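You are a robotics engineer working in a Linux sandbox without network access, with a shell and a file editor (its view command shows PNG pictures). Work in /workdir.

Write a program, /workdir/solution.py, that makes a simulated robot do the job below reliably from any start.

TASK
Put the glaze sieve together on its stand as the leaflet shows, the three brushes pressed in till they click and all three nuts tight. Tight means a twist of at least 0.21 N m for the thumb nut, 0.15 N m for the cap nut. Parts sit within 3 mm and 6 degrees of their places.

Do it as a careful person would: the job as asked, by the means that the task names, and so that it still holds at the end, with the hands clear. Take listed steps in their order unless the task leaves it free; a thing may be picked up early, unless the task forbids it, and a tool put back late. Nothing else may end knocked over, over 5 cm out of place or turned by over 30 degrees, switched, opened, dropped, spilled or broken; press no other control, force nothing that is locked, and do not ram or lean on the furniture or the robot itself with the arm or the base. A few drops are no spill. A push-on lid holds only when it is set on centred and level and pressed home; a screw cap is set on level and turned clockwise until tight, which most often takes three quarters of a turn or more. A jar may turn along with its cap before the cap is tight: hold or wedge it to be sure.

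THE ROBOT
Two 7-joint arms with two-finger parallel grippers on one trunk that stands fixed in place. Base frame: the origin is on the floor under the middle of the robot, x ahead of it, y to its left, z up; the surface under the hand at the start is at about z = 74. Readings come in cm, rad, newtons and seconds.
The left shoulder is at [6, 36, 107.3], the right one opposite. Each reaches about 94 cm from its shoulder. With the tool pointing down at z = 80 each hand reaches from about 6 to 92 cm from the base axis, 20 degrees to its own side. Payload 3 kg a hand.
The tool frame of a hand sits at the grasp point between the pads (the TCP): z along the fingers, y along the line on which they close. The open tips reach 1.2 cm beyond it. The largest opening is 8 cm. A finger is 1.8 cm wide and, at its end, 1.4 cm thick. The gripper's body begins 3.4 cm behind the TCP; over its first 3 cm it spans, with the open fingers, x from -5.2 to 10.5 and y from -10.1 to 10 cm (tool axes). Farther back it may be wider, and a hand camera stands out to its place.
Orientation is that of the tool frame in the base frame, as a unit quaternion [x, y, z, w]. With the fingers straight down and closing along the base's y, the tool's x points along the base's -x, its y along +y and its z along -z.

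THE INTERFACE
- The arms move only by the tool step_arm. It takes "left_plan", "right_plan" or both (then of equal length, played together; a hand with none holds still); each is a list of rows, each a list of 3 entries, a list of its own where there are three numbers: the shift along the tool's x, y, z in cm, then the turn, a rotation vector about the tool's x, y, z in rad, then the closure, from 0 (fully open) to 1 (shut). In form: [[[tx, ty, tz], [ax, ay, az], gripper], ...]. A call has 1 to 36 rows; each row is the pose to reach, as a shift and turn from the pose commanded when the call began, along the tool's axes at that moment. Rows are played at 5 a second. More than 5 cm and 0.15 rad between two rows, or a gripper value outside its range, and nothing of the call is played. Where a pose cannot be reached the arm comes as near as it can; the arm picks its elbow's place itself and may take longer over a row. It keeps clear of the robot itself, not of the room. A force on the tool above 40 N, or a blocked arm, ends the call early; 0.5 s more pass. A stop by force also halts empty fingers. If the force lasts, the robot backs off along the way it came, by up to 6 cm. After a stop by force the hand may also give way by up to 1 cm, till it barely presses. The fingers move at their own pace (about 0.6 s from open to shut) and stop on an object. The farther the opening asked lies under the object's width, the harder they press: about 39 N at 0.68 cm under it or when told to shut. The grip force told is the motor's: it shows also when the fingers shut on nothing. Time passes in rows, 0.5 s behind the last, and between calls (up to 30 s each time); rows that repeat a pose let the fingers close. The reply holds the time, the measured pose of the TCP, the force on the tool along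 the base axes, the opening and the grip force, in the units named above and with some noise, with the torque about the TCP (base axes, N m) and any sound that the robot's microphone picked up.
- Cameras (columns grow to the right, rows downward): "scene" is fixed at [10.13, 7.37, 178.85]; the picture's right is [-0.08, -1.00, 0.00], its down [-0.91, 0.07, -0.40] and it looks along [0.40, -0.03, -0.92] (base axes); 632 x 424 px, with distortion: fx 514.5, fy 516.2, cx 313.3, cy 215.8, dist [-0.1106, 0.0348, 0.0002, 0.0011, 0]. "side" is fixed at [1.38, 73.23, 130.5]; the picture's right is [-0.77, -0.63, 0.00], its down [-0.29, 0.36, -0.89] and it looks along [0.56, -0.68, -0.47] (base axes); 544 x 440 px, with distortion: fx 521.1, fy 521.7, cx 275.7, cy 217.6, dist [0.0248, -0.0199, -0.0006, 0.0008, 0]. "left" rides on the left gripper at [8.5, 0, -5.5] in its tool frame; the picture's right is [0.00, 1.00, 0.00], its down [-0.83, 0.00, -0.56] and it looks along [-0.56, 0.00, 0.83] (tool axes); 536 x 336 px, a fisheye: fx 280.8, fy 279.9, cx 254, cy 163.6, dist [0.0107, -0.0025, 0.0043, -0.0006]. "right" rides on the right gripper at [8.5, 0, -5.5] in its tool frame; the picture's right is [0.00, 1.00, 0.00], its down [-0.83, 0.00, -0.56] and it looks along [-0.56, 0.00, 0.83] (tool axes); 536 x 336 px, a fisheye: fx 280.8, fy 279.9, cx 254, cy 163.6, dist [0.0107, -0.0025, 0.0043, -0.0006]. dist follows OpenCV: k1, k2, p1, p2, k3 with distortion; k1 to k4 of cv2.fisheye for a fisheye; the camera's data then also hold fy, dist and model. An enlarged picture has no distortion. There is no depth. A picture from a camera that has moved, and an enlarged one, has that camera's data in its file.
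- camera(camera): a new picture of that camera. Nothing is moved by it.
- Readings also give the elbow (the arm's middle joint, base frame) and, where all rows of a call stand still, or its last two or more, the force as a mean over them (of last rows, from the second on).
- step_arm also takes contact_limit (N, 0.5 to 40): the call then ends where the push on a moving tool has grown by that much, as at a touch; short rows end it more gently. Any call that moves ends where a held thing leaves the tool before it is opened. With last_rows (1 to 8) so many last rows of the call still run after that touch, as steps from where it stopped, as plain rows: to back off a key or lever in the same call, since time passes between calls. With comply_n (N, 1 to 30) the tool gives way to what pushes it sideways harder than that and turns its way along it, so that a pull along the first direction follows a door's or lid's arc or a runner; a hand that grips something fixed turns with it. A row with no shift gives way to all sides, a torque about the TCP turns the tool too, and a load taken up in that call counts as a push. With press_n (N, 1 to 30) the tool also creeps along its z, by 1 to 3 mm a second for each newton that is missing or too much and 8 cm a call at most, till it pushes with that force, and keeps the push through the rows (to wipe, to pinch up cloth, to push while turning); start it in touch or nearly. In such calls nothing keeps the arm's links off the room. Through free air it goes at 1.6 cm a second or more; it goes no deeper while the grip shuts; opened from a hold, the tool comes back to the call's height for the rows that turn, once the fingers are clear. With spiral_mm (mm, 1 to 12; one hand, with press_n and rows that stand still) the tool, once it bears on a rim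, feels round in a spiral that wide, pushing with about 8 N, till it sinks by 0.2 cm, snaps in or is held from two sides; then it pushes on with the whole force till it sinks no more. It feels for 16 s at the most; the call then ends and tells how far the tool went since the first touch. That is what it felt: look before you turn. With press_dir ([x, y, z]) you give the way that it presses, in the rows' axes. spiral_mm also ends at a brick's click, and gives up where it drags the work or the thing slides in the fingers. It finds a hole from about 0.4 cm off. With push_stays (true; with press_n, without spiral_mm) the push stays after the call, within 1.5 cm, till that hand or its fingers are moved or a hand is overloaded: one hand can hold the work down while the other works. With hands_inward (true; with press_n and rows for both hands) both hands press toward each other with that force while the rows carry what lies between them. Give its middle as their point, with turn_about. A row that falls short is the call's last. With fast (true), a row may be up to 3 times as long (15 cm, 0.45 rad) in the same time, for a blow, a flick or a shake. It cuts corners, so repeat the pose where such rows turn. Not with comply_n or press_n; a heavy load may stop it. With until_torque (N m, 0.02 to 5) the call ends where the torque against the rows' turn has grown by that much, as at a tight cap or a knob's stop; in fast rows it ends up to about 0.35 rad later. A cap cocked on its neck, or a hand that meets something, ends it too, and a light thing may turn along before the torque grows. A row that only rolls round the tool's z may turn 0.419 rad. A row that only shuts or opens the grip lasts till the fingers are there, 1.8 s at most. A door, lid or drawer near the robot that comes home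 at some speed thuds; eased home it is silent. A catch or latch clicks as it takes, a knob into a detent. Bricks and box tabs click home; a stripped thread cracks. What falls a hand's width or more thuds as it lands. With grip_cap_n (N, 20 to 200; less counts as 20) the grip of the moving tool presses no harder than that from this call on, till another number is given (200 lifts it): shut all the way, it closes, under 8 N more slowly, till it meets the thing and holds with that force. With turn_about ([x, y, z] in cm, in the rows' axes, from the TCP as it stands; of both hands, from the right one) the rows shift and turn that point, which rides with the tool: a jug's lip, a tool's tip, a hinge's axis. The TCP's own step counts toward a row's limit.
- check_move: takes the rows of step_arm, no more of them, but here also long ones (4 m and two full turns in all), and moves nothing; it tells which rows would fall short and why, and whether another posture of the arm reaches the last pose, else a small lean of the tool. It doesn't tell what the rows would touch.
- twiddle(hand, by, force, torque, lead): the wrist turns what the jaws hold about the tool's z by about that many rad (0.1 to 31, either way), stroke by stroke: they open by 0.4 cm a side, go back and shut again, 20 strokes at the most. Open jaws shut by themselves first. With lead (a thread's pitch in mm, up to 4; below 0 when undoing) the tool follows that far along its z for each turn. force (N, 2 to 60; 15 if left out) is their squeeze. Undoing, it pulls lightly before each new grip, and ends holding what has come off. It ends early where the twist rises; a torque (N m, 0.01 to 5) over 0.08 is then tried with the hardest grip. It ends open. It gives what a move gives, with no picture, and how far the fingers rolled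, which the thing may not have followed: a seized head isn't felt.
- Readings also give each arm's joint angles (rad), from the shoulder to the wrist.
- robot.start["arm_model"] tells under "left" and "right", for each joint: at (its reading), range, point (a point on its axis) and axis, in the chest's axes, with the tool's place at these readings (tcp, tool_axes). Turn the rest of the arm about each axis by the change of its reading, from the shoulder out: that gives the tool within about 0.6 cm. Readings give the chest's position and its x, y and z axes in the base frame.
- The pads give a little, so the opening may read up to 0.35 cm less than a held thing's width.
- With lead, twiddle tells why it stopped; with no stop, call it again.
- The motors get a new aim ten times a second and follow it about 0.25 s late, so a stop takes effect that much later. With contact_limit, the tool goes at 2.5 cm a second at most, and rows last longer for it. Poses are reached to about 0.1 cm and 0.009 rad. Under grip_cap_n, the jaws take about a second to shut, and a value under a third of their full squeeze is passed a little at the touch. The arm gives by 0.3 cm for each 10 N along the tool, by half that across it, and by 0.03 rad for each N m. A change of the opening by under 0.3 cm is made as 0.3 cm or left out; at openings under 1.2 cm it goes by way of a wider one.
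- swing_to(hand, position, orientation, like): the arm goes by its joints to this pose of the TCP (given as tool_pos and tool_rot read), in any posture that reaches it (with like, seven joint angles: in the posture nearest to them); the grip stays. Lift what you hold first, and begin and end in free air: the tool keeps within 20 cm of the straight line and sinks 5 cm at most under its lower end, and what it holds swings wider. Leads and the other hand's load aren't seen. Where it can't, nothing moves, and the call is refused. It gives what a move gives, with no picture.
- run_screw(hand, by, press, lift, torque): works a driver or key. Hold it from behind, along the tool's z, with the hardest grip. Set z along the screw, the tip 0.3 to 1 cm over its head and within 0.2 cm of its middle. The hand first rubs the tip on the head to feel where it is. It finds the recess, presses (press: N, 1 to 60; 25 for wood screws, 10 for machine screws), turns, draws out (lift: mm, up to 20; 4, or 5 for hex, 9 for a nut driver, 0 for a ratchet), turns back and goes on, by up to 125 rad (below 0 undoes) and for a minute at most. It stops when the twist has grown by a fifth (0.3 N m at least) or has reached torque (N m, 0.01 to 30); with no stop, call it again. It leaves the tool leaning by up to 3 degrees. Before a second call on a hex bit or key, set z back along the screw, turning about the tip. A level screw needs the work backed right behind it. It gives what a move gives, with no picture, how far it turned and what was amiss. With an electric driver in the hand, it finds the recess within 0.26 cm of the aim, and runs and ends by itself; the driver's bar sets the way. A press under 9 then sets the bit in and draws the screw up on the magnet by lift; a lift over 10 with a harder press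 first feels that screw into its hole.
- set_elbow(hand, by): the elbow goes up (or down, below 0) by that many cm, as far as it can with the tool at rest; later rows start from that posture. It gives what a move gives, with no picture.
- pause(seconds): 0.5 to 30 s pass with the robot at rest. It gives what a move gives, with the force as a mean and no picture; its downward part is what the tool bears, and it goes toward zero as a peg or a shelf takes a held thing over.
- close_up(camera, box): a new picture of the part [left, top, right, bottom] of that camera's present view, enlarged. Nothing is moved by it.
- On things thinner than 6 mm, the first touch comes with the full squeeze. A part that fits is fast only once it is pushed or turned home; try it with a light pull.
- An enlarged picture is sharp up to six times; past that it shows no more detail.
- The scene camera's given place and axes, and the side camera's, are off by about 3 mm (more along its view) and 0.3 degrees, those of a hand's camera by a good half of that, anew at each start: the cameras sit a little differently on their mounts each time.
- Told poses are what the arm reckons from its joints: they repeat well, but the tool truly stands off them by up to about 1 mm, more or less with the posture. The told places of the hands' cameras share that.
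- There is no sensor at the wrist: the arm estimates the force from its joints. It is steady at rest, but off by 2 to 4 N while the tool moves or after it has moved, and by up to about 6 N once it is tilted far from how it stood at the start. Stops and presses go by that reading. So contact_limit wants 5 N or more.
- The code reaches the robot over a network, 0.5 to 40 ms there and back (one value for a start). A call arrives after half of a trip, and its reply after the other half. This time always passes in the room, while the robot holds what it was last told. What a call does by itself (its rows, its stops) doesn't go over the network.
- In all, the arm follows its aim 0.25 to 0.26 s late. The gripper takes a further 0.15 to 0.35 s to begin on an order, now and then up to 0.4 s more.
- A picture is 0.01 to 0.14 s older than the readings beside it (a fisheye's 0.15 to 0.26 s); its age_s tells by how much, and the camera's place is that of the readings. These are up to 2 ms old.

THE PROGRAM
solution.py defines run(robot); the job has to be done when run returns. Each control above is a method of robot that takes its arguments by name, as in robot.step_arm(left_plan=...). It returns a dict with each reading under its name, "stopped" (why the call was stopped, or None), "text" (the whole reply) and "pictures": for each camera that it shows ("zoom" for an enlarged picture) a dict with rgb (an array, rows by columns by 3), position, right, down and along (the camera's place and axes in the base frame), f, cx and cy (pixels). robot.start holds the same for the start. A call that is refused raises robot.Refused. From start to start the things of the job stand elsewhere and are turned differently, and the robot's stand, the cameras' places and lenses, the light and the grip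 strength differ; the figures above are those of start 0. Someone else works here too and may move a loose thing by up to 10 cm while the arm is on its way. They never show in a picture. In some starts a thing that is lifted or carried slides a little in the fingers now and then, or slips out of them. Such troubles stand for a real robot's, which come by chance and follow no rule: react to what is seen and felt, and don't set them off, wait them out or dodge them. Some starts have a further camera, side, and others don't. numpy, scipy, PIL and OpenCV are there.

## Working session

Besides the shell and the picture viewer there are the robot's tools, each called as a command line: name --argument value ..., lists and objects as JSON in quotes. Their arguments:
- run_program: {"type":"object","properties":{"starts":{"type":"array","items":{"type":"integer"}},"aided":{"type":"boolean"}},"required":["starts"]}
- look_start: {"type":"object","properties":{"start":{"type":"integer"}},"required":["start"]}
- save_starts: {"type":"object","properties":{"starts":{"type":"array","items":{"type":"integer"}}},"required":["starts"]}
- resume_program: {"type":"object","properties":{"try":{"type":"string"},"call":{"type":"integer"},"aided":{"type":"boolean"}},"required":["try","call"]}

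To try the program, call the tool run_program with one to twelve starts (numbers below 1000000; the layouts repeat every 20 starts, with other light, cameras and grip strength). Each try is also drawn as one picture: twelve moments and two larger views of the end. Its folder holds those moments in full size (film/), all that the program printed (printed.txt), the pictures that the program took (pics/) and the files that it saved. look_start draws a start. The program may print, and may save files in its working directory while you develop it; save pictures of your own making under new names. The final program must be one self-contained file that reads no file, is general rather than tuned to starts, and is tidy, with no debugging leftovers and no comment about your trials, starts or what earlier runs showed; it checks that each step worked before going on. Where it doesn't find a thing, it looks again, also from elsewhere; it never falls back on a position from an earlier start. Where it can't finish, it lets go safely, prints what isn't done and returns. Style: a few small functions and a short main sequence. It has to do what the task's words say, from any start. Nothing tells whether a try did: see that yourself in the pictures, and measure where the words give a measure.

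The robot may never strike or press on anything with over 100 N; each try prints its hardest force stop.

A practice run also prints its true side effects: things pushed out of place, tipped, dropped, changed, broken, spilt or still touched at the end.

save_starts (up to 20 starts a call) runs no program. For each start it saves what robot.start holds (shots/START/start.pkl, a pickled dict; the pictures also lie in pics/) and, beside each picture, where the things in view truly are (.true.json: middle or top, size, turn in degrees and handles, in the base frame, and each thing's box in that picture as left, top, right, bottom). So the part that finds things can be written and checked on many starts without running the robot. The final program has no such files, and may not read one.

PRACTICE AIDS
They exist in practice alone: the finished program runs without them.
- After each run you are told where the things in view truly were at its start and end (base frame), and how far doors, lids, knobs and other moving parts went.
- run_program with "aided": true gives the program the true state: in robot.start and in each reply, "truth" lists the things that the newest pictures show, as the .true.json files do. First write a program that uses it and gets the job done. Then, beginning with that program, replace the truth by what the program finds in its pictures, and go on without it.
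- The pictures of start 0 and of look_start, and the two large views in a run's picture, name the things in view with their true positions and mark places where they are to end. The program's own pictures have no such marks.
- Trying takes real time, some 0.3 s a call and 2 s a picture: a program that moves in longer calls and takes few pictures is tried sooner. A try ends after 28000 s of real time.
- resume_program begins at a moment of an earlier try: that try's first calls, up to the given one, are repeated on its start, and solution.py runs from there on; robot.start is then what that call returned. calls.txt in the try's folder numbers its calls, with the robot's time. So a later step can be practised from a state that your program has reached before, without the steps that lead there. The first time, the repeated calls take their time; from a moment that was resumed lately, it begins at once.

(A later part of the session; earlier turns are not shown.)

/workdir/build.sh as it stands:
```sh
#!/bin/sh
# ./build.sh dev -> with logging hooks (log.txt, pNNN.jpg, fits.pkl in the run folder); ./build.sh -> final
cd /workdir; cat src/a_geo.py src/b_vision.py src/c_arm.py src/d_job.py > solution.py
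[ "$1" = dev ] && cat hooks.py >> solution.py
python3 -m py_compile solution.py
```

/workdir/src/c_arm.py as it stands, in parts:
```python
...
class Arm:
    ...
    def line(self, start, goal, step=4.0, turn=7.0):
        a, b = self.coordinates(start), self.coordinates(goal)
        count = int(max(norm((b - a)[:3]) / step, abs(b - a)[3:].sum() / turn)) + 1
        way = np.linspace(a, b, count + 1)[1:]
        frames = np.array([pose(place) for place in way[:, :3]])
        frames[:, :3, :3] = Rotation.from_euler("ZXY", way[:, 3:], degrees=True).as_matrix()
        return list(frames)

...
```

```bash
cd /workdir && cat src/d_job.py
```

```text
# ---------------------------------------------------------------- the bench

SURE = 0.55
PARTS = ["screen", "rotor", *["brush"] * 3, "hopper", "bridge", "bush", *["thumb nut"] * 2, "crank", "cap nut"]


@dataclass(eq=False)
class Part:
    kind: Kind
    frame: np.ndarray

    @property
    def middle(self):
        return moved(self.frame, self.kind.shape.middle)


def on_table(point):
    return np.array([point[0], point[1], TABLE])


class Bench:
    """The two arms and what is known of the things before them."""

    def __init__(self, robot):
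        self.robot, readings = robot, dict(robot.start)
        self.arms = [Arm(robot, side, readings) for side in ("left", "right")]
        self.correction = pose()
        self.stand = self.leaflet = self.scene = None
        self.loose, self.mounted, self.spots = [], [], []

    def things(self, *but):
        fixed = [(shape, frame) for shape, frame in ((STAND, self.stand), (LEAFLET, self.leaflet)) if frame is not None]
        return fixed + [(part.kind.shape, part.frame) for part in self.mounted + self.loose if part not in but]

    def sky(self, *but):
        margin = [] if self.leaflet is None else [(LEAFLET, self.leaflet @ pose((-0.8, 0, 0.8)))]
        return Skyline(self.things(*but) + margin)

    def part(self, name):
        return next(part for part in self.mounted if part.kind.name == name)

    def other(self, arm):
        return self.arms[1 - self.arms.index(arm)]

    def park(self, *arms):
        for arm in arms or self.arms:
            if gap(arm.frame, arm.home) > 3:
                arm.travel(arm.home, self.sky())

    def bring(self, arm, goal):
        """Takes a hand to a pose, coming down on it with care."""
        self.park(self.other(arm))
        arm.travel(goal, self.sky())
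        above = raised(goal, arm.frame[2, 3] - goal[2, 3])
        if gap(above, goal) > 0.5:
            arm.move(above)
        arm.creep(goal)

    def overview(self, point=None, radius=0):
        """A picture from the scene camera: all of it, or enlarged round a point."""
        if point is None:
            self.scene = Picture(self.robot.camera(camera="scene")["pictures"]["scene"], self.correction)
            return self.scene
        zoom = self.robot.close_up(camera="scene", box=self.scene.box(point, radius))["pictures"]["zoom"]
        return Picture(zoom, self.correction)

    def viewpoints(self, centre):
        """Cameras to search with, one after the other: the scene camera, then the hands' from all round."""
        self.park()
        yield self.overview, centre, 55, []
        for x, y in ((12, 8), (12, -8), (-14, -8), (-14, 8), (0, 30), (0, -30)):
            arm, spot = self.arms[y < 0], centre + (x, y, 0)
            with suppress(Trouble):
                self.park(self.other(arm))
                arm.open(8)
                arm.travel(pose(spot + (0, 0, 30), bearing(spot - arm.shoulder), 150) @ pose((-5, 0, 0)), self.sky())
            yield arm.view, spot, 22, [arm.body]

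    def find_fixture(self, name, shape, centre, reach):
        turns = [pose(yaw=yaw) for yaw in np.arange(-32, 32, 50 / shape.radius)]
        for view, _, _, hand in self.viewpoints(on_table((58, 0))):
            for match, frame in scan(view(), shape, turns, centre, reach)[:1]:
                with suppress(Trouble):
                    close = view(moved(frame, shape.middle), shape.radius + 1)
                    frame, share = fit(close, shape, frame, (0.4, 0.4, 0, 0, 0, 1.5), hand)
                    if match > 0.18 and share > 0.45:
                        return frame
        raise Trouble(f"the {name} is nowhere to be seen")

    def measure_stand(self):
        """Takes the stand's place from a hand's camera, and with it the error of the scene camera."""
        arm = self.arms[int(self.stand[1, 3] < 0)]
        for yaw in (0, 40, -40):
            self.bring(arm, self.stand @ pose(yaw=yaw) @ pose((5, 0, 24), 0, 180))
            frame, share = fit(arm.view(moved(self.stand, (0, 0, 8)), 15), STAND, self.stand, (0.6, 0.6, 0, 0, 0, 1), [arm.body])
            if share > 0.5:
                self.correction = pose(frame[:3, 3] - self.stand[:3, 3])
                self.stand, self.leaflet = frame, self.correction @ self.leaflet
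                return
        raise Trouble("the stand can't be made out from near by")

    def sightings(self, view, whole, kind, count, centre, reach, things):
        """Looks closely at the likeliest places of a kind of part."""
        tried = []
        for _, frame in scan(whole, kind.shape, kind.turns(), centre, reach):
            spot = moved(frame, kind.shape.middle)
            hidden = not whole.unhidden(moved(frame, kind.shape.surface(1.5)), things, 35).any()
            if len(tried) < count + 3 and not hidden and all(norm(spot - other) > 2 for other in tried):
                tried.append(spot)
                with suppress(Trouble):
                    sure, frame = recognise(view(spot, kind.shape.radius + 5), kind, on_table(spot), 3, things)
                    if sure > SURE:
                        yield sure, Part(kind, frame)

    def survey(self, needed=None):
        """Finds the parts that are not on the stand yet."""
        wanted = Counter(PARTS) - Counter(part.kind.name for part in self.mounted)
        missing, seen = wanted, []
        for view, centre, reach, hand in self.viewpoints(self.stand[:3, 3]):
            whole, things = view(), self.things(*self.loose) + hand
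            for name in missing:
                seen += self.sightings(view, whole, KINDS[name], wanted[name], centre, reach, things)
            missing, self.loose = wanted.copy(), []
            for _, part in sorted(seen, key=first, reverse=True):
                if missing[part.kind.name] and all(norm(part.middle - other.middle) > 2 for other in self.loose):
                    self.loose.append(part)
                    missing -= Counter([part.kind.name])
            if not missing:
                return
        if needed and missing[needed] == wanted[needed]:
            raise Trouble(f"the {needed} is nowhere to be seen")

    def free_spot(self, part):
        """An open place between those where the parts lay, which both hands reach."""
        others = np.vstack([moved(frame, shape.surface())[:, :2] for shape, frame in self.things(part)])

        def merit(spot):
            stretch = max(norm((spot - arm.shoulder)[:2]) for arm in self.arms)
            return min(norm(others - spot[:2], axis=1).min(), 13) - max(stretch - 66, 0) / 2
        return max(self.spots, key=merit)


def get_ready(bench):
    bench.park()
    bench.stand = bench.find_fixture("stand", STAND, on_table((58, 0)), 28)
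    bench.leaflet = bench.find_fixture("leaflet", LEAFLET, bench.stand[:3, 3] + (22, 0, 0), 18)
    for arm in bench.arms:
        arm.calibrate()
    bench.measure_stand()
    bench.survey()
    bench.spots = [on_table((a.middle + b.middle) / 2) for a, b in combinations(bench.loose, 2)]


# ---------------------------------------------------------------- picking up and setting down

@dataclass(eq=False)
class Plan:
    arm: Arm
    grip: Grip
    pick: np.ndarray
    place: np.ndarray


def above_table(hand, grip):
    lowest = moved(hand, gripper(grip.opening).surface())[:, 2].min()
    return raised(hand, max(0, TABLE + 0.18 - lowest))


def make_plan(bench, part, targets, fitting):
    """The easiest way to take a part to one of the target poses, if there is any."""
    sky, shape = bench.sky(part), part.kind.shape

    def rated(hands, grip):
        for hand in (above_table(hand, grip) for hand in hands if abs(hand[2, 1]) < 0.08 and hand[2, 2] < -0.5):
            tightness = sky.tightness(moved(hand, gripper(grip.opening).surface()))
            yield from ((tightness + arm.strain(hand), arm, hand) for arm in bench.arms)

    def on_part(hand):
        pad = moved(inv(part.frame) @ hand, (0, 0, 0.6))
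        return (pad > shape.low).all() and (pad < shape.high).all()

    picks = [(cost + grip.cost + gap(arm.frame, hand) / 100, arm, hand, grip)
             for grip in part.kind.grips if grip.fitting or not fitting
             for cost, arm, hand in rated([part.frame @ pose(yaw=spin) @ grip.hand for spin in part.kind.spins], grip)
             if cost < np.inf and on_part(hand)]
    places = lru_cache(None)(lambda grip: sorted(rated([target @ grip.hand for target in targets], grip), key=first))
    plans = []
    for cost, arm, pick, grip in sorted(picks, key=first):
        if len(plans) < 150:
            plans += [(cost + more, Plan(arm, grip, pick, place))
                      for more, by, place in places(grip) if by is arm and more < np.inf][:2]
    for _, plan in sorted(plans, key=first)[:60]:
        if plan.arm.reaches(raised(plan.pick, 15), plan.pick, raised(plan.pick, 15), raised(plan.place, 10), plan.place):
            return plan


def look_at(bench, arm, part):
    """Finds a loose part again with the hand's camera. Gives how far it is from where it was thought."""
    others, before = [*bench.things(part), arm.body], part.frame
    for reach in (2, 11):
        picture = arm.view(part.middle, part.kind.shape.radius + reach)
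        sure, frame = recognise(picture, part.kind, on_table(part.middle), reach, others)
        if sure > SURE and all(gap(frame, other.frame) > 2 for other in bench.loose if other is not part):
            part.frame = nearest_spin(part.kind, frame, before)
            return norm(moved(part.frame - before, part.kind.shape.surface()), axis=1).max()
    raise Trouble(f"the {part.kind.name} is not where it was")


def nearest_spin(kind, frame, like):
    """The pose, among those that are the same for this kind of part, which is turned most like another."""
    turn = (inv(frame) @ like)[:2, :2]
    spin = bearing((turn[0, 0] + turn[1, 1], turn[1, 0] - turn[0, 1]))
    return frame @ pose(yaw=spin - wrap(spin, kind.period) if kind.period else spin)


def choose(bench, name, seat):
    """A part and a plan to set it in; failing that, a plan to stand it in the open first."""
    kind = KINDS[name]
    parts = sorted((part for part in bench.loose if part.kind is kind), key=lambda part: gap(part.frame, bench.stand))
    for part in parts:
        if tilt_of(part.frame) < 20 and (plan := make_plan(bench, part, [seat @ pose(yaw=s) for s in kind.spins], True)):
            return part, plan, True
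    for part in parts:
        tilt, spin = max(tilt_of(part.frame) - 90, 0), bearing(part.frame[2, :2] * (-1, 1))
        targets = [pose(bench.free_spot(part), yaw) @ kind.lying(0, tilt, spin) for yaw in range(0, 360, 20)]
        if plan := make_plan(bench, part, targets, False):
            return part, plan, False
    raise Trouble(f"no hand can get at the {name}")


def pick_up(bench, name, seat):
    for _ in range(4):
        part, plan, direct = choose(bench, name, seat)
        arm, hold = plan.arm, inv(part.frame) @ plan.pick
        top = moved(part.frame, part.kind.shape.surface())[:, 2].max()
        hover = top + 1.5 - moved(plan.pick, gripper(plan.grip.opening).surface())[:, 2].min()
        arm.open(plan.grip.opening)
        bench.bring(arm, raised(plan.pick, hover))
        if look_at(bench, arm, part) < 0.35:
            pick = above_table(part.frame @ hold, plan.grip)
            arm.settle(raised(pick, hover))
            arm.creep(pick)
            arm.settle(pick)
            arm.grasp(part.kind, part.frame, plan.grip.width)
            bench.loose.remove(part)
            return plan, direct
    raise Trouble(f"the {name} does not stay in one place")


def let_go(arm, opening):
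    """Opens the fingers and lifts the hand off. Gives the part as it was left."""
    part = Part(arm.load, arm.frame @ arm.held)
    arm.open(opening)
    top = moved(part.frame, part.kind.shape.surface())[:, 2].max()
    arm.move(raised(arm.frame, max(top + 3 - arm.frame[2, 3], 2)), step=0.8)
    return part


def stand_down(bench, arm, place):
    """Leaves the held part on the table."""
    def height(hand):
        return moved(hand @ arm.held, arm.load.shape.surface())[:, 2].min() - TABLE
    bench.bring(arm, raised(place, max(1.2 - height(place), 1)))
    arm.lower(height(arm.frame) + 0.1, 7)
    bench.loose.append(let_go(arm, arm.width + 1.4))


def fetch(bench, name, seat):
    """Ends with the part in a hand, in a grip that serves to set it in."""
    for _ in range(5):
        plan, direct = pick_up(bench, name, seat)
        if direct:
            return plan
        stand_down(bench, plan.arm, plan.place)
        look_at(bench, plan.arm, bench.loose[-1])
    raise Trouble(f"the {name} can't be brought into a good grip")


# ---------------------------------------------------------------- setting parts in

@dataclass(eq=False)
class Seat:
    """Where a part goes: on which thing, and where on it as seen from above."""
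    shape: Shape
    base: np.ndarray
    offset: np.ndarray
    play: float

    def target(self, kind):
        frame = self.base @ self.offset
        return pose((frame[0, 3], frame[1, 3], TABLE + kind.seat), yaw_of(frame))


def aim(bench, arm, seat):
    """Sees the held part and its seat in one picture. Gives the hand's pose with the part home."""
    kind, part = arm.load, arm.frame @ arm.held
    entry = raised(seat.target(kind), kind.rise)[:3, 3]
    picture = arm.view((entry + moved(part, kind.shape.middle)) / 2, kind.shape.radius + (6 if kind.shape is BRUSH else 2.5))
    others = [thing for thing in bench.things() if thing[0] is not seat.shape] + [arm.body]
    upright = pose(arm.frame[:3, 3], yaw_of(arm.frame))
    seen, share = fit(picture, kind.shape, part, (0.12, 0.06, 0.25, 1, 3, 1.5), [*others, (seat.shape, seat.base)], upright)
    if share < 0.45:
        raise Trouble(f"the {kind.name} has shifted in the fingers")
    arm.held = inv(arm.frame) @ seen
    with suppress(Trouble):
        base, share = fit(picture, seat.shape, seat.base, (0.1, 0.1, 0, 0, 0, seat.play), [*others, (kind.shape, seen)])
        if share > 0.4:
            seat.base = base
    return nearest_spin(kind, seat.target(kind), seen) @ inv(arm.held)


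def set_in(bench, plan, seat):
    arm, kind, goal = plan.arm, plan.arm.load, plan.place
    bench.bring(arm, raised(goal, kind.rise + 1.6))
    for _ in range(3):
        goal = aim(bench, arm, seat)
        arm.creep(raised(goal, kind.rise + 0.7))
        goal = aim(bench, arm, seat)
        arm.settle(raised(goal, kind.rise + 0.35))
        arm.lower(kind.rise + 0.6, 10)
        if arm.frame[2, 3] - goal[2, 3] > 0.2:
            arm.follow([arm.frame] * 10, press_n=9, spiral_mm=3, press_dir=(-arm.frame[2, :3]).tolist())
        if arm.frame[2, 3] - goal[2, 3] < (0.95 if kind.shape is BRUSH else 0.2):
            return
        arm.move(raised(goal, kind.rise + 1.6), step=0.5)
    raise Trouble(f"the {kind.name} does not go in")


def check_seated(bench, arm, part, seat):
    target = nearest_spin(part.kind, seat.target(part.kind), part.frame)
    picture = arm.view(part.middle, part.kind.shape.radius + 1.5)
    seen, share = fit(picture, part.kind.shape, target, (0.15, 0.15, 0.2, 2, 2, 2), [*bench.things(), arm.body])
    if share < 0.4 or gap(seen, target) > 0.4 or tilt_of(seen) > 8:
        raise Trouble(f"the {part.kind.name} does not sit in its place")
    part.frame = target


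def mount(bench, name, on=None, at=(0, 0), yaw=0, finish=None):
    """Sets a part onto the stand or onto a part that is there; `finish` is done before the hand lets go."""
    for tries_left in range(5, -1, -1):
        base = bench.part(on) if on else None
        seat = Seat(base.kind.shape if on else STAND, base.frame if on else bench.stand, pose((*at, 0), yaw),
                    4 if on == "rotor" else 0.3)
        try:
            plan = fetch(bench, name, seat.target(KINDS[name]))
            plan.arm.heard = ""
            set_in(bench, plan, seat)
            if finish:
                finish(bench, plan.arm, seat)
            if base:
                base.frame = seat.base
            part = let_go(plan.arm, plan.grip.opening)
            check_seated(bench, plan.arm, part, seat)
            bench.mounted.append(part)
            return plan.arm, part
        except Trouble as trouble:
            if not tries_left:
                raise
            print(f"{trouble}; looking again")
            free_hands(bench)
            bench.survey(name)


def free_hands(bench):
    """Stands whatever is held on the table and takes both hands away."""
    for arm in bench.arms:
        if arm.load:
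            spot = bench.free_spot(None)
            stand_down(bench, arm, pose(spot - (arm.frame @ arm.held)[:3, 3]) @ arm.frame)
        elif arm.closure == 1:
            arm.open(min(arm.width + 1.5, 8))
    bench.park()


# ---------------------------------------------------------------- the steps

def press_till_click(bench, arm, seat):
    for _ in range(3):
        if "snap" in arm.heard or "click" in arm.heard:
            return
        arm.lower(2, 32)
    raise Trouble("the brush does not click")


def read_rotor(bench, arm):
    """Measures how the rotor is turned, which its rings and its square tell together."""
    rotor = bench.part("rotor")
    picture = arm.view(rotor.middle, 7)
    others = [*bench.things(rotor), arm.body]
    fits = [fit(picture, ROTOR, rotor.frame @ pose(yaw=yaw), (0.1, 0.1, 0, 0, 0, 5), others) for yaw in range(0, 360, 15)]
    rotor.frame = max(fits, key=itemgetter(1))[0]


def blocking_poses(bench, direction):
    """The way of a level hand whose open fingers go round the knob of a crank that points in this direction."""
    return [pose(bench.stand[:3, 3] + out * heading(direction) + (0, 0, up), direction + 180, 80)
            for out, up in ((19, 32), (19, 19.2), (11, 19.2), (5.8, 19.2))]


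def turn_to_helper(bench, arm, seat):
    """Turns the crank that was just set on to where a hand can hold it."""
    now, axis = yaw_of(arm.frame @ arm.held), pose(seat.base[:3, 3])
    options = [(abs(turn), turn, helper) for helper in bench.arms for side in (58, 122)
               for turn in [wrap(yaw_of(bench.stand) + helper.sign * side - now)]]
    for _, turn, helper in sorted(options, key=first):
        turns = [axis @ pose(yaw=angle) @ inv(axis) for angle in np.linspace(0, turn, int(abs(turn) / 5) + 2)]
        twist = arm.twist(arm.frame[:3, 3], yaw_of(arm.frame)) + turn
        if abs(twist) < 158 and helper.reaches(*blocking_poses(bench, now + turn)):
            arm.move(*(step @ raised(arm.frame, 0.15) for step in turns))
            seat.base = turns[-1] @ seat.base
            return
    raise Trouble("no hand can hold the crank")


def close_on(bench, arm, nut):
    """Puts an upright, open hand round a nut that sits on its thread."""
    def hand():
        place = nut.frame[:3, 3]
        return pose(place + (0, 0, 1.5), bearing(place - arm.shoulder) - 45 * arm.sign, 180)
    if gap(arm.frame, hand()) > 1:
        arm.open(4.2)
        bench.bring(arm, raised(hand(), 2.5))
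        find_nut(bench, arm, nut)
        arm.settle(raised(hand(), 2.5))
    arm.creep(hand())
    arm.settle(hand())


def find_nut(bench, arm, nut):
    seen, share = fit(arm.view(nut.middle, 3.5), nut.kind.shape, nut.frame, (0.1, 0.1, 0.25, 0, 0, 0), [arm.body])
    if share < 0.4:
        raise Trouble(f"the {nut.kind.name} is not on its thread")
    nut.frame = seen


def tighten(bench, arm, nut, pitch, torque, height):
    for _ in range(8):
        close_on(bench, arm, nut)
        reply = arm.call("twiddle", hand=arm.side, by=15, force=15, torque=torque, lead=pitch)
        find_nut(bench, arm, nut)
        if "torque asked" in (reply["stopped"] or "") and nut.frame[2, 3] < TABLE + height + 0.25:
            return
    raise Trouble(f"the {nut.kind.name} does not get tight")


def fit_thumb_nut(bench, side):
    arm, nut = mount(bench, "thumb nut", at=(0, side * POST))
    tighten(bench, bench.arms[side < 0], nut, pitch=1.25, torque=0.32, height=14.2)


def fit_crank(bench):
    arm = min(bench.arms, key=lambda arm: gap(arm.frame, bench.stand))
    read_rotor(bench, arm)
    mount(bench, "crank", on="rotor", yaw=-90, finish=turn_to_helper)


def fit_cap_nut(bench):
    """One hand turns the cap nut while the other keeps the crank from turning along."""
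    _, nut = mount(bench, "cap nut", on="rotor")
    crank = bench.part("crank")
    direction = yaw_of(crank.frame)
    helper = bench.arms[int(wrap(direction - yaw_of(bench.stand)) < 0)]
    arm, way = bench.other(helper), blocking_poses(bench, direction)
    close_on(bench, arm, nut)
    helper.open(3.4)
    helper.move(*way[:3], step=2.5)
    try:
        helper.creep(way[3])
        helper.open(2.4)
        tighten(bench, arm, nut, pitch=1.0, torque=0.25, height=16.85)
    finally:
        helper.open(3.4)
        helper.move(way[2], step=1)
        helper.move(way[1], way[0], helper.home)
    arm.call("twiddle", hand=arm.side, by=np.radians((direction - yaw_of(bench.stand) + 90) % 360), force=15)


STEPS = [
    ("screen", lambda bench: mount(bench, "screen")),
    ("rotor", lambda bench: mount(bench, "rotor", on="screen", yaw=yaw_of(bench.stand) - yaw_of(bench.part("screen").frame))),
    *((f"brush {n}", lambda bench, at=at: mount(bench, "brush", on="rotor", at=at, finish=press_till_click))
      for n, at in enumerate(RINGS, 1)),
    ("hopper", lambda bench: mount(bench, "hopper", on="screen")),
    ("bridge", lambda bench: mount(bench, "bridge", yaw=90)),
    ("bush", lambda bench: mount(bench, "bush", on="bridge")),
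    ("left thumb nut", lambda bench: fit_thumb_nut(bench, 1)),
    ("right thumb nut", lambda bench: fit_thumb_nut(bench, -1)),
    ("crank", fit_crank),
    ("cap nut", fit_cap_nut)]


def run(robot):
    bench, to_do = Bench(robot), list(STEPS)
    try:
        get_ready(bench)
        while to_do:
            to_do[0][1](bench)
            to_do.pop(0)
        print("The sieve is together.")
    except (Trouble, robot.Refused) as trouble:
        print(f"Stopped: {trouble}. Not done: {', '.join(name for name, _ in to_do)}.")
    with suppress(Trouble, robot.Refused):
        free_hands(bench)
```

```bash
cd /workdir && sed -i 's/Rotation.from_euler("ZXY", way\[:, 3:\], degrees=True)/Rotation.from_euler("ZXY", way[:, 3:] + (0, 0, 180), degrees=True)/' src/c_arm.py && ./build.sh dev && echo ok
```

```text
ok
```

run_program --starts '[2]' --aided true

```text
start 2: the program ran to its end; ended at 794 s after 1011 calls; force stops 0; side effects: none; picture: runs/021_start2/film.png
truly, at the start (base frame, cm): mesh screen middle [39.9, 26.7, 75.8], turned -170.0 degrees; brush rotor middle [43.0, -15.5, 78.9], turned -30.0 degrees; sieve hopper middle [60.2, 35.0, 77.0], turned -56.0 degrees; sieve bridge middle [70.0, -24.0, 74.6], turned -88.0 degrees; brass bush middle [58.6, -13.0, 75.1], turned -155.0 degrees; sieve crank middle [51.3, -35.2, 76.3], turned 98.0 degrees; sieve brush middle [81.4, -28.4, 75.7], turned -111.0 degrees; sieve brush middle [75.6, -15.1, 75.7], turned 36.0 degrees; sieve brush middle [79.8, -22.2, 75.7], turned -157.0 degrees; thumb nut middle [72.9, 1.0, 74.7], turned -166.0 degrees; thumb nut middle [62.9, -20.4, 74.7], turned -136.0 degrees; cap nut middle [45.3, 5.1, 74.9], turned 92.0 degrees; catch bowl middle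 [57.5, 2.6, 76.3], turned 2.0 degrees; leaflet middle [89.9, 4.3, 87.3], turned -86.0 degrees
truly, at the end (base frame, cm): mesh screen middle [57.6, 2.6, 82.2], turned -168.0 degrees; brush rotor middle [57.4, 3.4, 87.1], turned 16.0 degrees; sieve hopper middle [60.2, 35.0, 77.0], turned -56.0 degrees; sieve bridge middle [70.0, -24.0, 74.6], turned -88.0 degrees; brass bush middle [58.6, -13.0, 75.1], turned -155.0 degrees; sieve crank middle [51.3, -35.2, 76.3], turned 98.0 degrees; sieve brush middle [81.4, -28.4, 75.7], turned -111.0 degrees; sieve brush middle [56.7, 5.7, 82.6], turned -3.0 degrees; sieve brush middle [42.7, 16.0, 75.7], turned -139.0 degrees; thumb nut middle [72.9, 1.0, 74.7], turned -166.0 degrees; thumb nut middle [62.9, -20.4, 74.7], turned -136.0 degrees; cap nut middle [45.3, 5.1, 74.9], turned 92.0 degrees
no hand can get at the brush; looking again
the right hand was held up on its way; looking again
the right hand was held up on its way; looking again
the right hand was held up on its way; looking again
the right hand was held up on its way; looking again
Stopped: the right hand was held up on its way. Not done: brush 1, brush 2, brush 3, hopper, bridge, bush, left thumb nut, right thumb nut, crank, cap nut.
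real 790 s
```

```bash
cd /workdir && head -150 runs/021_start2/log.txt | cut -c1-230
```

```text
   1    1   step_arm 3 left {} [62.95, 20.28, 113.5] F [0.0, 0.0, 0.0] w 7.99 ["left joints allow a turn about the tool's z of: [3.84, -1.745]"]
   3    5   step_arm 4 left {} [34.99, 55.0, 109.98] F [0.0, -1.5, 0.2] w 7.99 ["left joints allow a turn about the tool's z of: [4.014, -3.665]"]
   3    6   step_arm 5 right {} [47.73, -27.39, 112.89] F [-0.1, -0.5, 0.2] w 7.99 ["right joints allow a turn about the tool's z of: [2.793, -4.887]"]
   5    9   step_arm 6 right {} [35.04, -54.98, 110.03] F [0.1, -0.3, -1.3] w 7.99 ["right joints allow a turn about the tool's z of: [3.665, -4.014]"]
  13    9    fit find_fixture p001 STAND 0.68 [57.72  2.17 74.  ] y1.7 t0.0 d [-0.08 -0.23  0.  ] 
  18    9    fit find_fixture p002 LEAFLET 0.71 [80.85  3.22 74.  ] y3.7 t0.0 d [-0.36 -0.26  0.  ] 
  19   20   step_arm 11 left {} [34.99, 55.0, 109.98] F [-0.7, 0.4, -0.5] w 4.49 ["left joints allow a turn about the tool's z of: [4.014, -3.665]"]
  20   21    fit calibrate p003 pads 0.68 [ 34.86  54.77 110.13] y0.0 t179.9 d [-0.13 -0.23  0.14] 
  21   22   step_arm 14 right {} [35.05, -54.96, 110.02] F [-0.2, -0.3, -1.3] w 4.49 ["right joints allow a turn about the tool's z of: [3.665, -4.014]"]
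  22   23    fit calibrate p004 pads 0.68 [ 35.  -55.1 110. ] y-0.1 t180.0 d [-0.05 -0.14 -0.02] 
  22   24   step_arm 17 left {} [34.99, 55.0, 109.98] F [-0.8, 0.4, -0.6] w 4.49 ["left joints allow a turn about the tool's z of: [4.014, -3.665]"]
  24   31   step_arm 18 left {} [62.7, 2.35, 97.99] F [-0.2, 0.1, 0.8] w 4.49 ["left joints allow a turn about the tool's z of: [4.712, -1.571]"]
  25   31   step_arm 19 left {'contact_limit': 12} [62.71, 2.32, 98.02] F [-0.3, -1.6, 0.3] w 4.49 ["left joints allow a turn about the tool's z of: [4.712, -1.571]"]
  26   32    fit measure_stand p005 STAND 0.74 [57.44  2.5  74.  ] y2.1 t0.0 d [-0.27  0.33  0.  ] 
  27   33   step_arm 22 left {} [62.7, 2.32, 98.02] F [-0.2, -1.5, 0.3] w 4.49 ["left joints allow a turn about the tool's z of: [4.712, -1.571]"]
  29   40   step_arm 23 left {} [34.8, 54.81, 110.21] F [1.0, -0.9, 1.3] w 4.49 ["left joints allow a turn about the tool's z of: [4.014, -3.665]"]
  31   40 recognise p006 screen r3 0.84 [39.96 26.76 74.  ] y0.0 t0.0
  31   40 recognise p007 screen r3 0.10 [105.91  44.75  74.  ] y0.0 t0.0
  40   40 recognise p008 rotor r3 0.69 [ 42.41 -16.22  74.  ] y59.5 t0.0
  42   40 recognise p009 rotor r3 0.69 [ 42.4  -16.23  74.  ] y59.4 t0.0
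  43   40 recognise p010 rotor r3 0.30 [ 45.71 -16.25  74.  ] y-0.5 t0.0
  44   40 recognise p011 rotor r3 0.67 [ 42.4  -16.23  74.  ] y59.4 t0.0
  45   40 recognise p012 brush r3 0.78 [ 79.61 -22.45  74.  ] y0.0 t0.0
  46   40 recognise p013 brush r3 0.79 [ 81.13 -28.59  74.  ] y0.0 t0.0
  47   40 recognise p014 brush r3 0.79 [ 75.41 -15.28  74.  ] y0.0 t0.0
  47   40 recognise p000 brush r3 0.00 [72.24  0.9  74.  ]
  48   40 recognise p015 hopper r3 0.78 [60.36 34.88 74.  ] y0.0 t0.0
  48   40 recognise p016 hopper r3 0.36 [40.26 27.04 74.  ] y0.0 t0.0
  49   40 recognise p017 hopper r3 0.36 [40.27 27.02 74.  ] y0.0 t0.0
  49   40 recognise p018 hopper r3 0.36 [58.21  2.52 74.  ] y0.0 t0.0
  54   40 recognise p019 bridge r3 0.81 [ 69.84 -24.12  74.  ] y91.9 t0.0
  55   40 recognise p020 bridge r3 0.82 [ 69.84 -24.13  74.  ] y91.8 t0.0
  56   40 recognise p021 bridge r3 0.33 [33.57 21.93 74.  ] y91.9 t0.0
  56   40 recognise p022 bridge r3 0.30 [34.54 -9.69 74.  ] y92.2 t0.0
  58   40 recognise p023 bush r3 0.80 [ 58.4 -13.1  74. ] y0.0 t0.0
  59   40 recognise p024 bush r3 0.37 [45.28  5.18 76.2 ] y0.0 t180.0
  59   40 recognise p025 bush r3 0.52 [39.8  26.62 76.2 ] y0.0 t180.0
  60   40 recognise p026 bush r3 0.52 [39.79 26.64 76.2 ] y0.0 t180.0
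  61   40 recognise p027 thumb nut r3 0.43 [ 61.93 -20.12  74.  ] y0.0 t0.0
  61   40 recognise p028 thumb nut r3 0.71 [72.82  0.84 74.  ] y0.0 t0.0
  62   40 recognise p029 thumb nut r3 0.33 [55.94 -4.47 75.48] y-97.9 t90.0
  62   40 recognise p030 thumb nut r3 0.30 [ 78.19 -21.93  74.  ] y0.0 t0.0
  63   40 recognise p031 thumb nut r3 0.60 [58.72 12.81 75.5 ] y0.0 t180.0
  67   40 recognise p032 crank r3 0.69 [ 51.38 -37.78  74.  ] y97.8 t0.0
  68   40 recognise p033 cap nut r3 0.77 [45.25  5.06 74.  ] y0.0 t0.0
  68   40 recognise p034 cap nut r3 0.46 [ 58.78 -12.98  74.  ] y0.0 t0.0
  69   40 recognise p035 cap nut r3 0.62 [40.08 26.66 74.  ] y0.0 t0.0
  69   40 recognise p036 cap nut r3 0.56 [39.71 26.63 74.  ] y0.0 t0.0
  69   40 get_ready ok
  69   40 === MOUNT screen call 56
  69   40 make_plan screen True ('left', array([ 39.96,  26.76,  77.2 , -60.  ,   0.  ,   0.  ]), array([ 57.44,   2.5 ,  83.6 , -57.86,   0.  ,   0.  ]))
  70   62   step_arm 58 left {} [34.81, 54.81, 110.19] F [0.3, -0.7, 1.2] w 2.39 ["left joints allow a turn about the tool's z of: [4.014, -3.665]"]
  70   63   step_arm 59 left {} [34.81, 54.81, 110.19] F [0.3, -0.7, 1.1] w 2.39 ["left joints allow a turn about the tool's z of: [4.014, -3.665]"]
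  73   69   step_arm 60 left {} [40.03, 26.81, 81.73] F [0.2, 0.8, 0.6] w 2.39 ["left joints allow a turn about the tool's z of: [2.967, -2.967]"]
  73   70   step_arm 61 left {} [39.95, 26.72, 81.75] F [-0.2, -0.4, 1.3] w 2.39 ["left joints allow a turn about the tool's z of: [2.967, -2.967]"]
  74   71   step_arm 62 left {'contact_limit': 12} [39.92, 26.72, 80.22] F [0.4, -1.1, -0.4] w 2.39 ["left joints allow a turn about the tool's z of: [3.665, -3.665]"]
  75   72 recognise p037 screen r2 0.71 [39.85 26.73 74.  ] y0.0 t0.0
  75   72 look_at ok 0.12
  75   73   step_arm 65 left {} [39.84, 26.73, 80.25] F [-0.7, -1.2, 0.3] w 2.39 ["left joints allow a turn about the tool's z of: [3.665, -3.665]"]
  76   75   step_arm 66 left {'contact_limit': 12} [39.9, 26.74, 77.26] F [0.0, -0.2, -1.2] w 2.39 ["left joints allow a turn about the tool's z of: [3.665, -3.665]"]
  76   76   step_arm 67 left {} [39.86, 26.7, 77.13] F [-0.3, -1.3, -0.3] w 2.39 ["left joints allow a turn about the tool's z of: [3.665, -3.665]"]
  77   76   step_arm 68 left {} [39.87, 26.73, 77.22] F [-0.4, -1.5, 0.8] w 2.39 ["left joints allow a turn about the tool's z of: [3.665, -3.665]"]
  78   78   step_arm 69 left {} [39.87, 26.74, 77.21] F [-0.5, -1.8, 1.4] w 1.12 ["left joints allow a turn about the tool's z of: [3.665, -3.665]"]
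  78   78 pick_up ok
  79   79   step_arm 70 left {} [39.81, 26.77, 78.71] F [-0.1, 0.0, -1.0] w 1.12 ["left joints allow a turn about the tool's z of: [3.665, -3.665]"]
  82   85   step_arm 71 left {} [57.49, 2.47, 91.75] F [-0.4, 0.8, 1.3] w 1.12 ["left joints allow a turn about the tool's z of: [3.84, -3.142]"]
  83   85   step_arm 72 left {} [57.39, 2.52, 91.68] F [0.7, -1.4, -1.0] w 1.12 ["left joints allow a turn about the tool's z of: [3.84, -3.142]"]
  85   88   step_arm 73 left {'contact_limit': 12} [57.51, 2.48, 85.86] F [0.1, -1.1, 0.2] w 1.12 ["left joints allow a turn about the tool's z of: [3.84, -3.142]"]
  87   89    fit aim p038 SCREEN 0.82 [57.49  2.51 82.66] y2.1 t0.5 d [0.01 0.03 0.01] ERR [ 0.   -0.    0.06] y-168 t0
  87   89    fit aim p038 STAND 0.69 [57.49  2.6  74.  ] y2.1 t0.0 d [0.05 0.1  0.  ] 
  87   89 aim goal [ 57.48   2.59  83.63 -57.9    0.05  -0.23] held [0.02 0.01 3.23]
  88   91   step_arm 76 left {'contact_limit': 12} [57.43, 2.63, 84.87] F [-0.3, -0.5, -0.1] w 1.12 ["left joints allow a turn about the tool's z of: [3.84, -3.142]"]
  90   92    fit aim p039 SCREEN 0.83 [57.45  2.63 81.68] y2.1 t0.2 d [ 0.01 -0.03  0.05] ERR [ 0.05  0.02 -0.02] y-168 t0
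  90   92    fit aim p039 STAND 0.63 [57.51  2.61 74.  ] y2.0 t0.0 d [0.02 0.01 0.  ] 
  90   92 aim goal [ 57.49   2.62  83.62 -57.9    0.17  -0.16] held [-0.01 -0.    3.22]
  91   93   step_arm 79 left {} [57.52, 2.61, 84.56] F [-0.7, -0.7, -1.4] w 1.12 ["left joints allow a turn about the tool's z of: [3.84, -3.142]"]
  91   94   step_arm 80 left {} [57.52, 2.61, 84.54] F [-1.2, 0.3, -1.3] w 1.12 ["left joints allow a turn about the tool's z of: [3.84, -3.142]"]
  92   95   step_arm 81 left {} [57.4, 2.64, 84.63] F [0.6, -1.4, 0.0] w 1.12 ["left joints allow a turn about the tool's z of: [3.84, -3.142]"]
  92   95   step_arm 82 left {} [57.52, 2.6, 84.59] F [0.7, -1.3, -0.3] w 1.12 ["left joints allow a turn about the tool's z of: [3.84, -3.142]"]
  95   98   step_arm 83 left {'contact_limit': 10} [57.54, 2.57, 83.62] F [0.0, 0.5, 1.3] w 1.12 ["left joints allow a turn about the tool's z of: [3.84, -3.142]", 'stopped in row 9 (left hand): the force on the tool changed by as
  95   98 set_in ok
  96  100   step_arm 84 left {} [57.54, 2.57, 83.62] F [0.0, 0.5, 1.4] w 2.32 ["left joints allow a turn about the tool's z of: [3.84, -3.142]"]
  97  101   step_arm 85 left {} [57.54, 2.55, 87.01] F [0.5, -0.7, -0.1] w 2.32 ["left joints allow a turn about the tool's z of: [3.84, -3.142]"]
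  98  102    fit check_seated p040 SCREEN 0.84 [57.54  2.57 80.41] y2.0 t0.3 d [ 0.03 -0.04  0.01] ERR [-0.05 -0.03  0.01] y-168 t0
  98  102 check_seated ok
  98  102 === MOUNT rotor call 87
  98  102 make_plan rotor True ('left', array([  42.41,  -16.22,   80.85, -120.53,    0.  ,    0.  ]), array([ 57.51,   2.61,  89.05, -57.86,   0.  ,   0.  ]))
  99  104   step_arm 89 left {} [57.53, 2.55, 86.98] F [0.4, -0.7, -0.1] w 2.62 ["left joints allow a turn about the tool's z of: [3.84, -3.142]"]
  99  105   step_arm 90 left {} [57.49, 2.59, 88.09] F [0.6, 0.8, 0.1] w 2.62 ["left joints allow a turn about the tool's z of: [3.84, -3.142]"]
 100  107   step_arm 91 left {} [42.4, -16.23, 87.98] F [0.9, -0.2, 0.3] w 2.62 ["left joints allow a turn about the tool's z of: [2.967, -3.84]"]
 101  108   step_arm 92 left {} [42.42, -16.21, 87.99] F [0.1, -0.4, -0.4] w 2.62 ["left joints allow a turn about the tool's z of: [2.967, -3.665]"]
 101  109   step_arm 93 left {'contact_limit': 12} [42.41, -16.2, 86.34] F [0.7, -0.7, 0.8] w 2.62 ["left joints allow a turn about the tool's z of: [2.967, -3.665]"]
 105  110 recognise p041 rotor r2 0.68 [ 42.61 -16.15  74.  ] y59.9 t0.0
 105  110 look_at ok 0.26
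 106  114   step_arm 96 left {} [42.58, -16.11, 86.4] F [-0.2, -0.2, 0.8] w 2.62 ["left joints allow a turn about the tool's z of: [2.967, -3.665]"]
 106  114   step_arm 97 left {} [42.56, -16.22, 86.3] F [0.5, -1.1, 0.7] w 2.62 ["left joints allow a turn about the tool's z of: [2.967, -3.665]"]
 107  115   step_arm 98 left {} [42.65, -16.14, 86.29] F [0.1, -1.5, -0.4] w 2.62 ["left joints allow a turn about the tool's z of: [2.967, -3.665]"]
 107  116   step_arm 99 left {} [42.69, -16.16, 86.42] F [-0.2, -1.0, 1.0] w 2.62 ["left joints allow a turn about the tool's z of: [2.967, -3.665]"]
 107  116   step_arm 100 left {} [42.56, -16.12, 86.31] F [-0.3, -0.6, 0.6] w 2.62 ["left joints allow a turn about the tool's z of: [2.967, -3.665]"]
 108  119   step_arm 101 left {'contact_limit': 12} [42.62, -16.21, 80.93] F [0.0, 0.1, -0.8] w 2.62 ["left joints allow a turn about the tool's z of: [2.967, -3.665]"]
 109  120   step_arm 102 left {} [42.64, -16.16, 80.88] F [-1.2, 2.0, -0.1] w 2.62 ["left joints allow a turn about the tool's z of: [2.967, -3.665]"]
 109  121   step_arm 103 left {} [42.54, -16.12, 80.73] F [1.1, 0.6, 0.9] w 2.62 ["left joints allow a turn about the tool's z of: [2.967, -3.665]"]
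 109  121   step_arm 104 left {} [42.64, -16.14, 80.85] F [0.0, 1.0, 0.6] w 2.62 ["left joints allow a turn about the tool's z of: [2.967, -3.665]"]
 110  122   step_arm 105 left {} [42.66, -16.15, 80.87] F [0.8, -0.3, -0.8] w 2.62 ["left joints allow a turn about the tool's z of: [2.967, -3.665]"]
 110  123   step_arm 106 left {} [42.63, -16.13, 80.9] F [0.4, -0.2, -0.3] w 2.62 ["left joints allow a turn about the tool's z of: [2.967, -3.665]"]
 111  124   step_arm 107 left {} [42.59, -16.15, 80.89] F [0.0, -0.7, 0.6] w 1.33 ["left joints allow a turn about the tool's z of: [2.967, -3.665]"]
 111  124 pick_up ok
 112  125   step_arm 108 left {} [42.55, -16.18, 82.33] F [-1.1, -0.5, -2.4] w 1.33 ["left joints allow a turn about the tool's z of: [2.967, -3.665]"]
 115  130   step_arm 109 left {} [57.57, 2.65, 92.52] F [0.3, 0.1, -1.4] w 1.33 ["left joints allow a turn about the tool's z of: [3.84, -3.142]"]
 116  131   step_arm 110 left {'contact_limit': 12} [57.49, 2.53, 92.41] F [-0.2, -0.1, -1.6] w 1.33 ["left joints allow a turn about the tool's z of: [3.84, -3.142]"]
 117  132    fit aim p042 ROTOR 0.76 [57.53  2.54 85.38] y122.1 t0.7 d [-0.01 -0.02 -0.14] ERR [-0.04 -0.01 -0.08] y32 t0
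 117  132    fit aim p042 SCREEN 0.76 [57.52  2.56 80.4 ] y2.0 t0.0 d [ 0.02 -0.05  0.  ] ERR [-0.08 -0.04  0.  ] y-168 t0
 117  132 aim goal [ 57.53   2.5   89.22 -57.71   0.14   0.45] held [-0.    0.    7.02]
 118  133   step_arm 113 left {'contact_limit': 12} [57.5, 2.53, 91.71] F [0.1, -0.3, 0.9] w 1.33 ["left joints allow a turn about the tool's z of: [3.84, -3.142]"]
 120  134    fit aim p043 ROTOR 0.76 [57.49  2.59 84.69] y122.1 t0.1 d [ 0.02  0.01 -0.  ] ERR [-0.05  0.11 -0.16] y32 t1
 120  134    fit aim p043 SCREEN 0.79 [57.51  2.59 80.4 ] y2.0 t0.0 d [-0.01  0.03  0.  ] ERR [-0.09 -0.01  0.  ] y-168 t0
 120  134 aim goal [ 57.51   2.5   89.22 -57.67   0.1    0.6 ] held [0.   0.03 7.02]
 121  136   step_arm 116 left {} [57.53, 2.5, 91.41] F [0.1, -0.4, -1.4] w 1.33 ["left joints allow a turn about the tool's z of: [3.84, -3.142]"]
 121  136   step_arm 117 left {} [57.52, 2.48, 91.38] F [-0.8, 0.0, -1.2] w 1.33 ["left joints allow a turn about the tool's z of: [3.84, -3.142]"]
 122  137   step_arm 118 left {} [57.48, 2.48, 91.34] F [-0.4, 0.1, -1.5] w 1.33 ["left joints allow a turn about the tool's z of: [3.84, -3.142]"]
 122  138   step_arm 119 left {} [57.49, 2.53, 91.39] F [0.7, 0.8, -0.5] w 1.33 ["left joints allow a turn about the tool's z of: [3.84, -3.142]"]
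 123  139   step_arm 120 left {} [57.6, 2.52, 91.37] F [0.9, -0.3, -0.3] w 1.33 ["left joints allow a turn about the tool's z of: [3.84, -3.142]"]
 126  142   step_arm 121 left {'contact_limit': 10} [57.57, 2.47, 89.11] F [-1.3, -0.1, 3.4] w 1.33 ["left joints allow a turn about the tool's z of: [3.84, -3.142]"]
 126  142 set_in ok
 127  144   step_arm 122 left {} [57.57, 2.45, 88.91] F [-0.6, 0.1, 0.6] w 2.53 ["left joints allow a turn about the tool's z of: [3.84, -3.142]"]
 128  146   step_arm 123 left {} [57.64, 2.5, 94.89] F [-0.3, -0.3, -1.7] w 2.53 ["left joints allow a turn about the tool's z of: [3.316, -2.618]"]
 130  147    fit check_seated p044 ROTOR 0.77 [57.53  2.59 82.13] y122.0 t0.4 d [ 0.02  0.   -0.07] ERR [-0.01  0.03 -0.12] y32 t0
 130  147 check_seated ok
 130  147 === MOUNT brush call 125
 131  147   check right hand would fall short: row 7, 8 (row 7: the arm would meet the other arm; short by 16.7 cm and 0.279 rad; no clear posture reaches the last pose
 131  147   check right hand would fall short: row 7, 8 (row 7: the arm would meet the other arm; short by 16.7 cm and 0.384 rad; no clear posture reaches the last pose
 132  147   check right hand would fall short: row 7, 8 (row 7: the arm would meet the other arm; short by 16.7 cm and 0.175 rad; no clear posture reaches the last pose
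 132  147   check right hand would fall short: row 7, 8 (row 7: the arm would meet the other arm; short by 16.7 cm and 0.384 rad; no clear posture reaches the last pose
 133  147   check right hand would fall short: row 7, 8 (row 7: the arm would meet the other arm; short by 16.7 cm and 0.489 rad; no clear posture reaches the last pose
 133  147   check right hand would fall short: row 7, 8 (row 7: the arm would meet the other arm; short by 16.7 cm and 0.279 rad; no clear posture reaches the last pose
 134  147   check right hand would fall short: row 7, 8 (row 7: the arm would meet the other arm; short by 16.7 cm and 0.489 rad; no clear posture reaches the last pose
 134  147   check right hand would fall short: row 7, 8, 9 (row 7: the arm would meet the other arm; short by 2.4 cm and 0.087 rad; no clear posture reaches the last po
 135  147   check right hand would fall short: row 7, 8, 9 (row 7: the arm would meet the other arm; short by 2.4 cm and 0.087 rad; no clear posture reaches the last po
 135  147   check right hand would fall short: row 7, 8, 9 (row 7: the arm would meet the other arm; short by 2.4 cm and 0.105 rad; no clear posture reaches the last po
 136  147   check right hand would fall short: row 8, 9, 10 (row 8: the arm would meet the other arm; short by 2.4 cm and 0.105 rad; no clear posture reaches the last p
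 136  147   check right hand would fall short: row 8, 9, 10 (row 8: the arm would meet the other arm; short by 1.9 cm and 0.087 rad; no clear posture reaches the last p
 137  147   check right hand would fall short: row 7, 8 (row 7: the arm would meet the other arm; short by 22.2 cm and 0.646 rad; no clear posture reaches the last pose
 137  147   check right hand would fall short: row 7, 8 (row 7: the arm would meet the other arm; short by 21.3 cm and 0.506 rad; no clear posture reaches the last pose
 138  147   check right hand would fall short: row 8, 9, 10 (row 8: the arm would meet the other arm; short by 1.8 cm and 0.087 rad; no clear posture reaches the last p
 138  147   check right hand would fall short: row 7, 8, 9 (row 7: the arm would meet the other arm; short by 6.0 cm and 0.209 rad; no clear posture reaches the last po
 139  147   check right hand would fall short: row 8, 9, 10 (row 8: the arm would meet the other arm; short by 2.4 cm and 0.122 rad; no clear posture reaches the last p
 139  147   check right hand would fall short: row 8, 9, 10 (row 8: the arm would meet the other arm; short by 5.6 cm and 0.244 rad; no clear posture reaches the last p
 140  147   check right hand would fall short: row 7, 8 (row 7: the arm would meet the other arm; short by 21.1 cm and 0.367 rad; no clear posture reaches the last pose
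 140  147   check right hand would fall short: row 8, 9, 10 (row 8: the arm would meet the other arm; short by 2.4 cm and 0.122 rad; no clear posture reaches the last p
 141  147   check right hand would fall short: row 8, 9, 10 (row 8: the arm would meet the other arm; short by 4.6 cm and 0.227 rad; no clear posture reaches the last p
```

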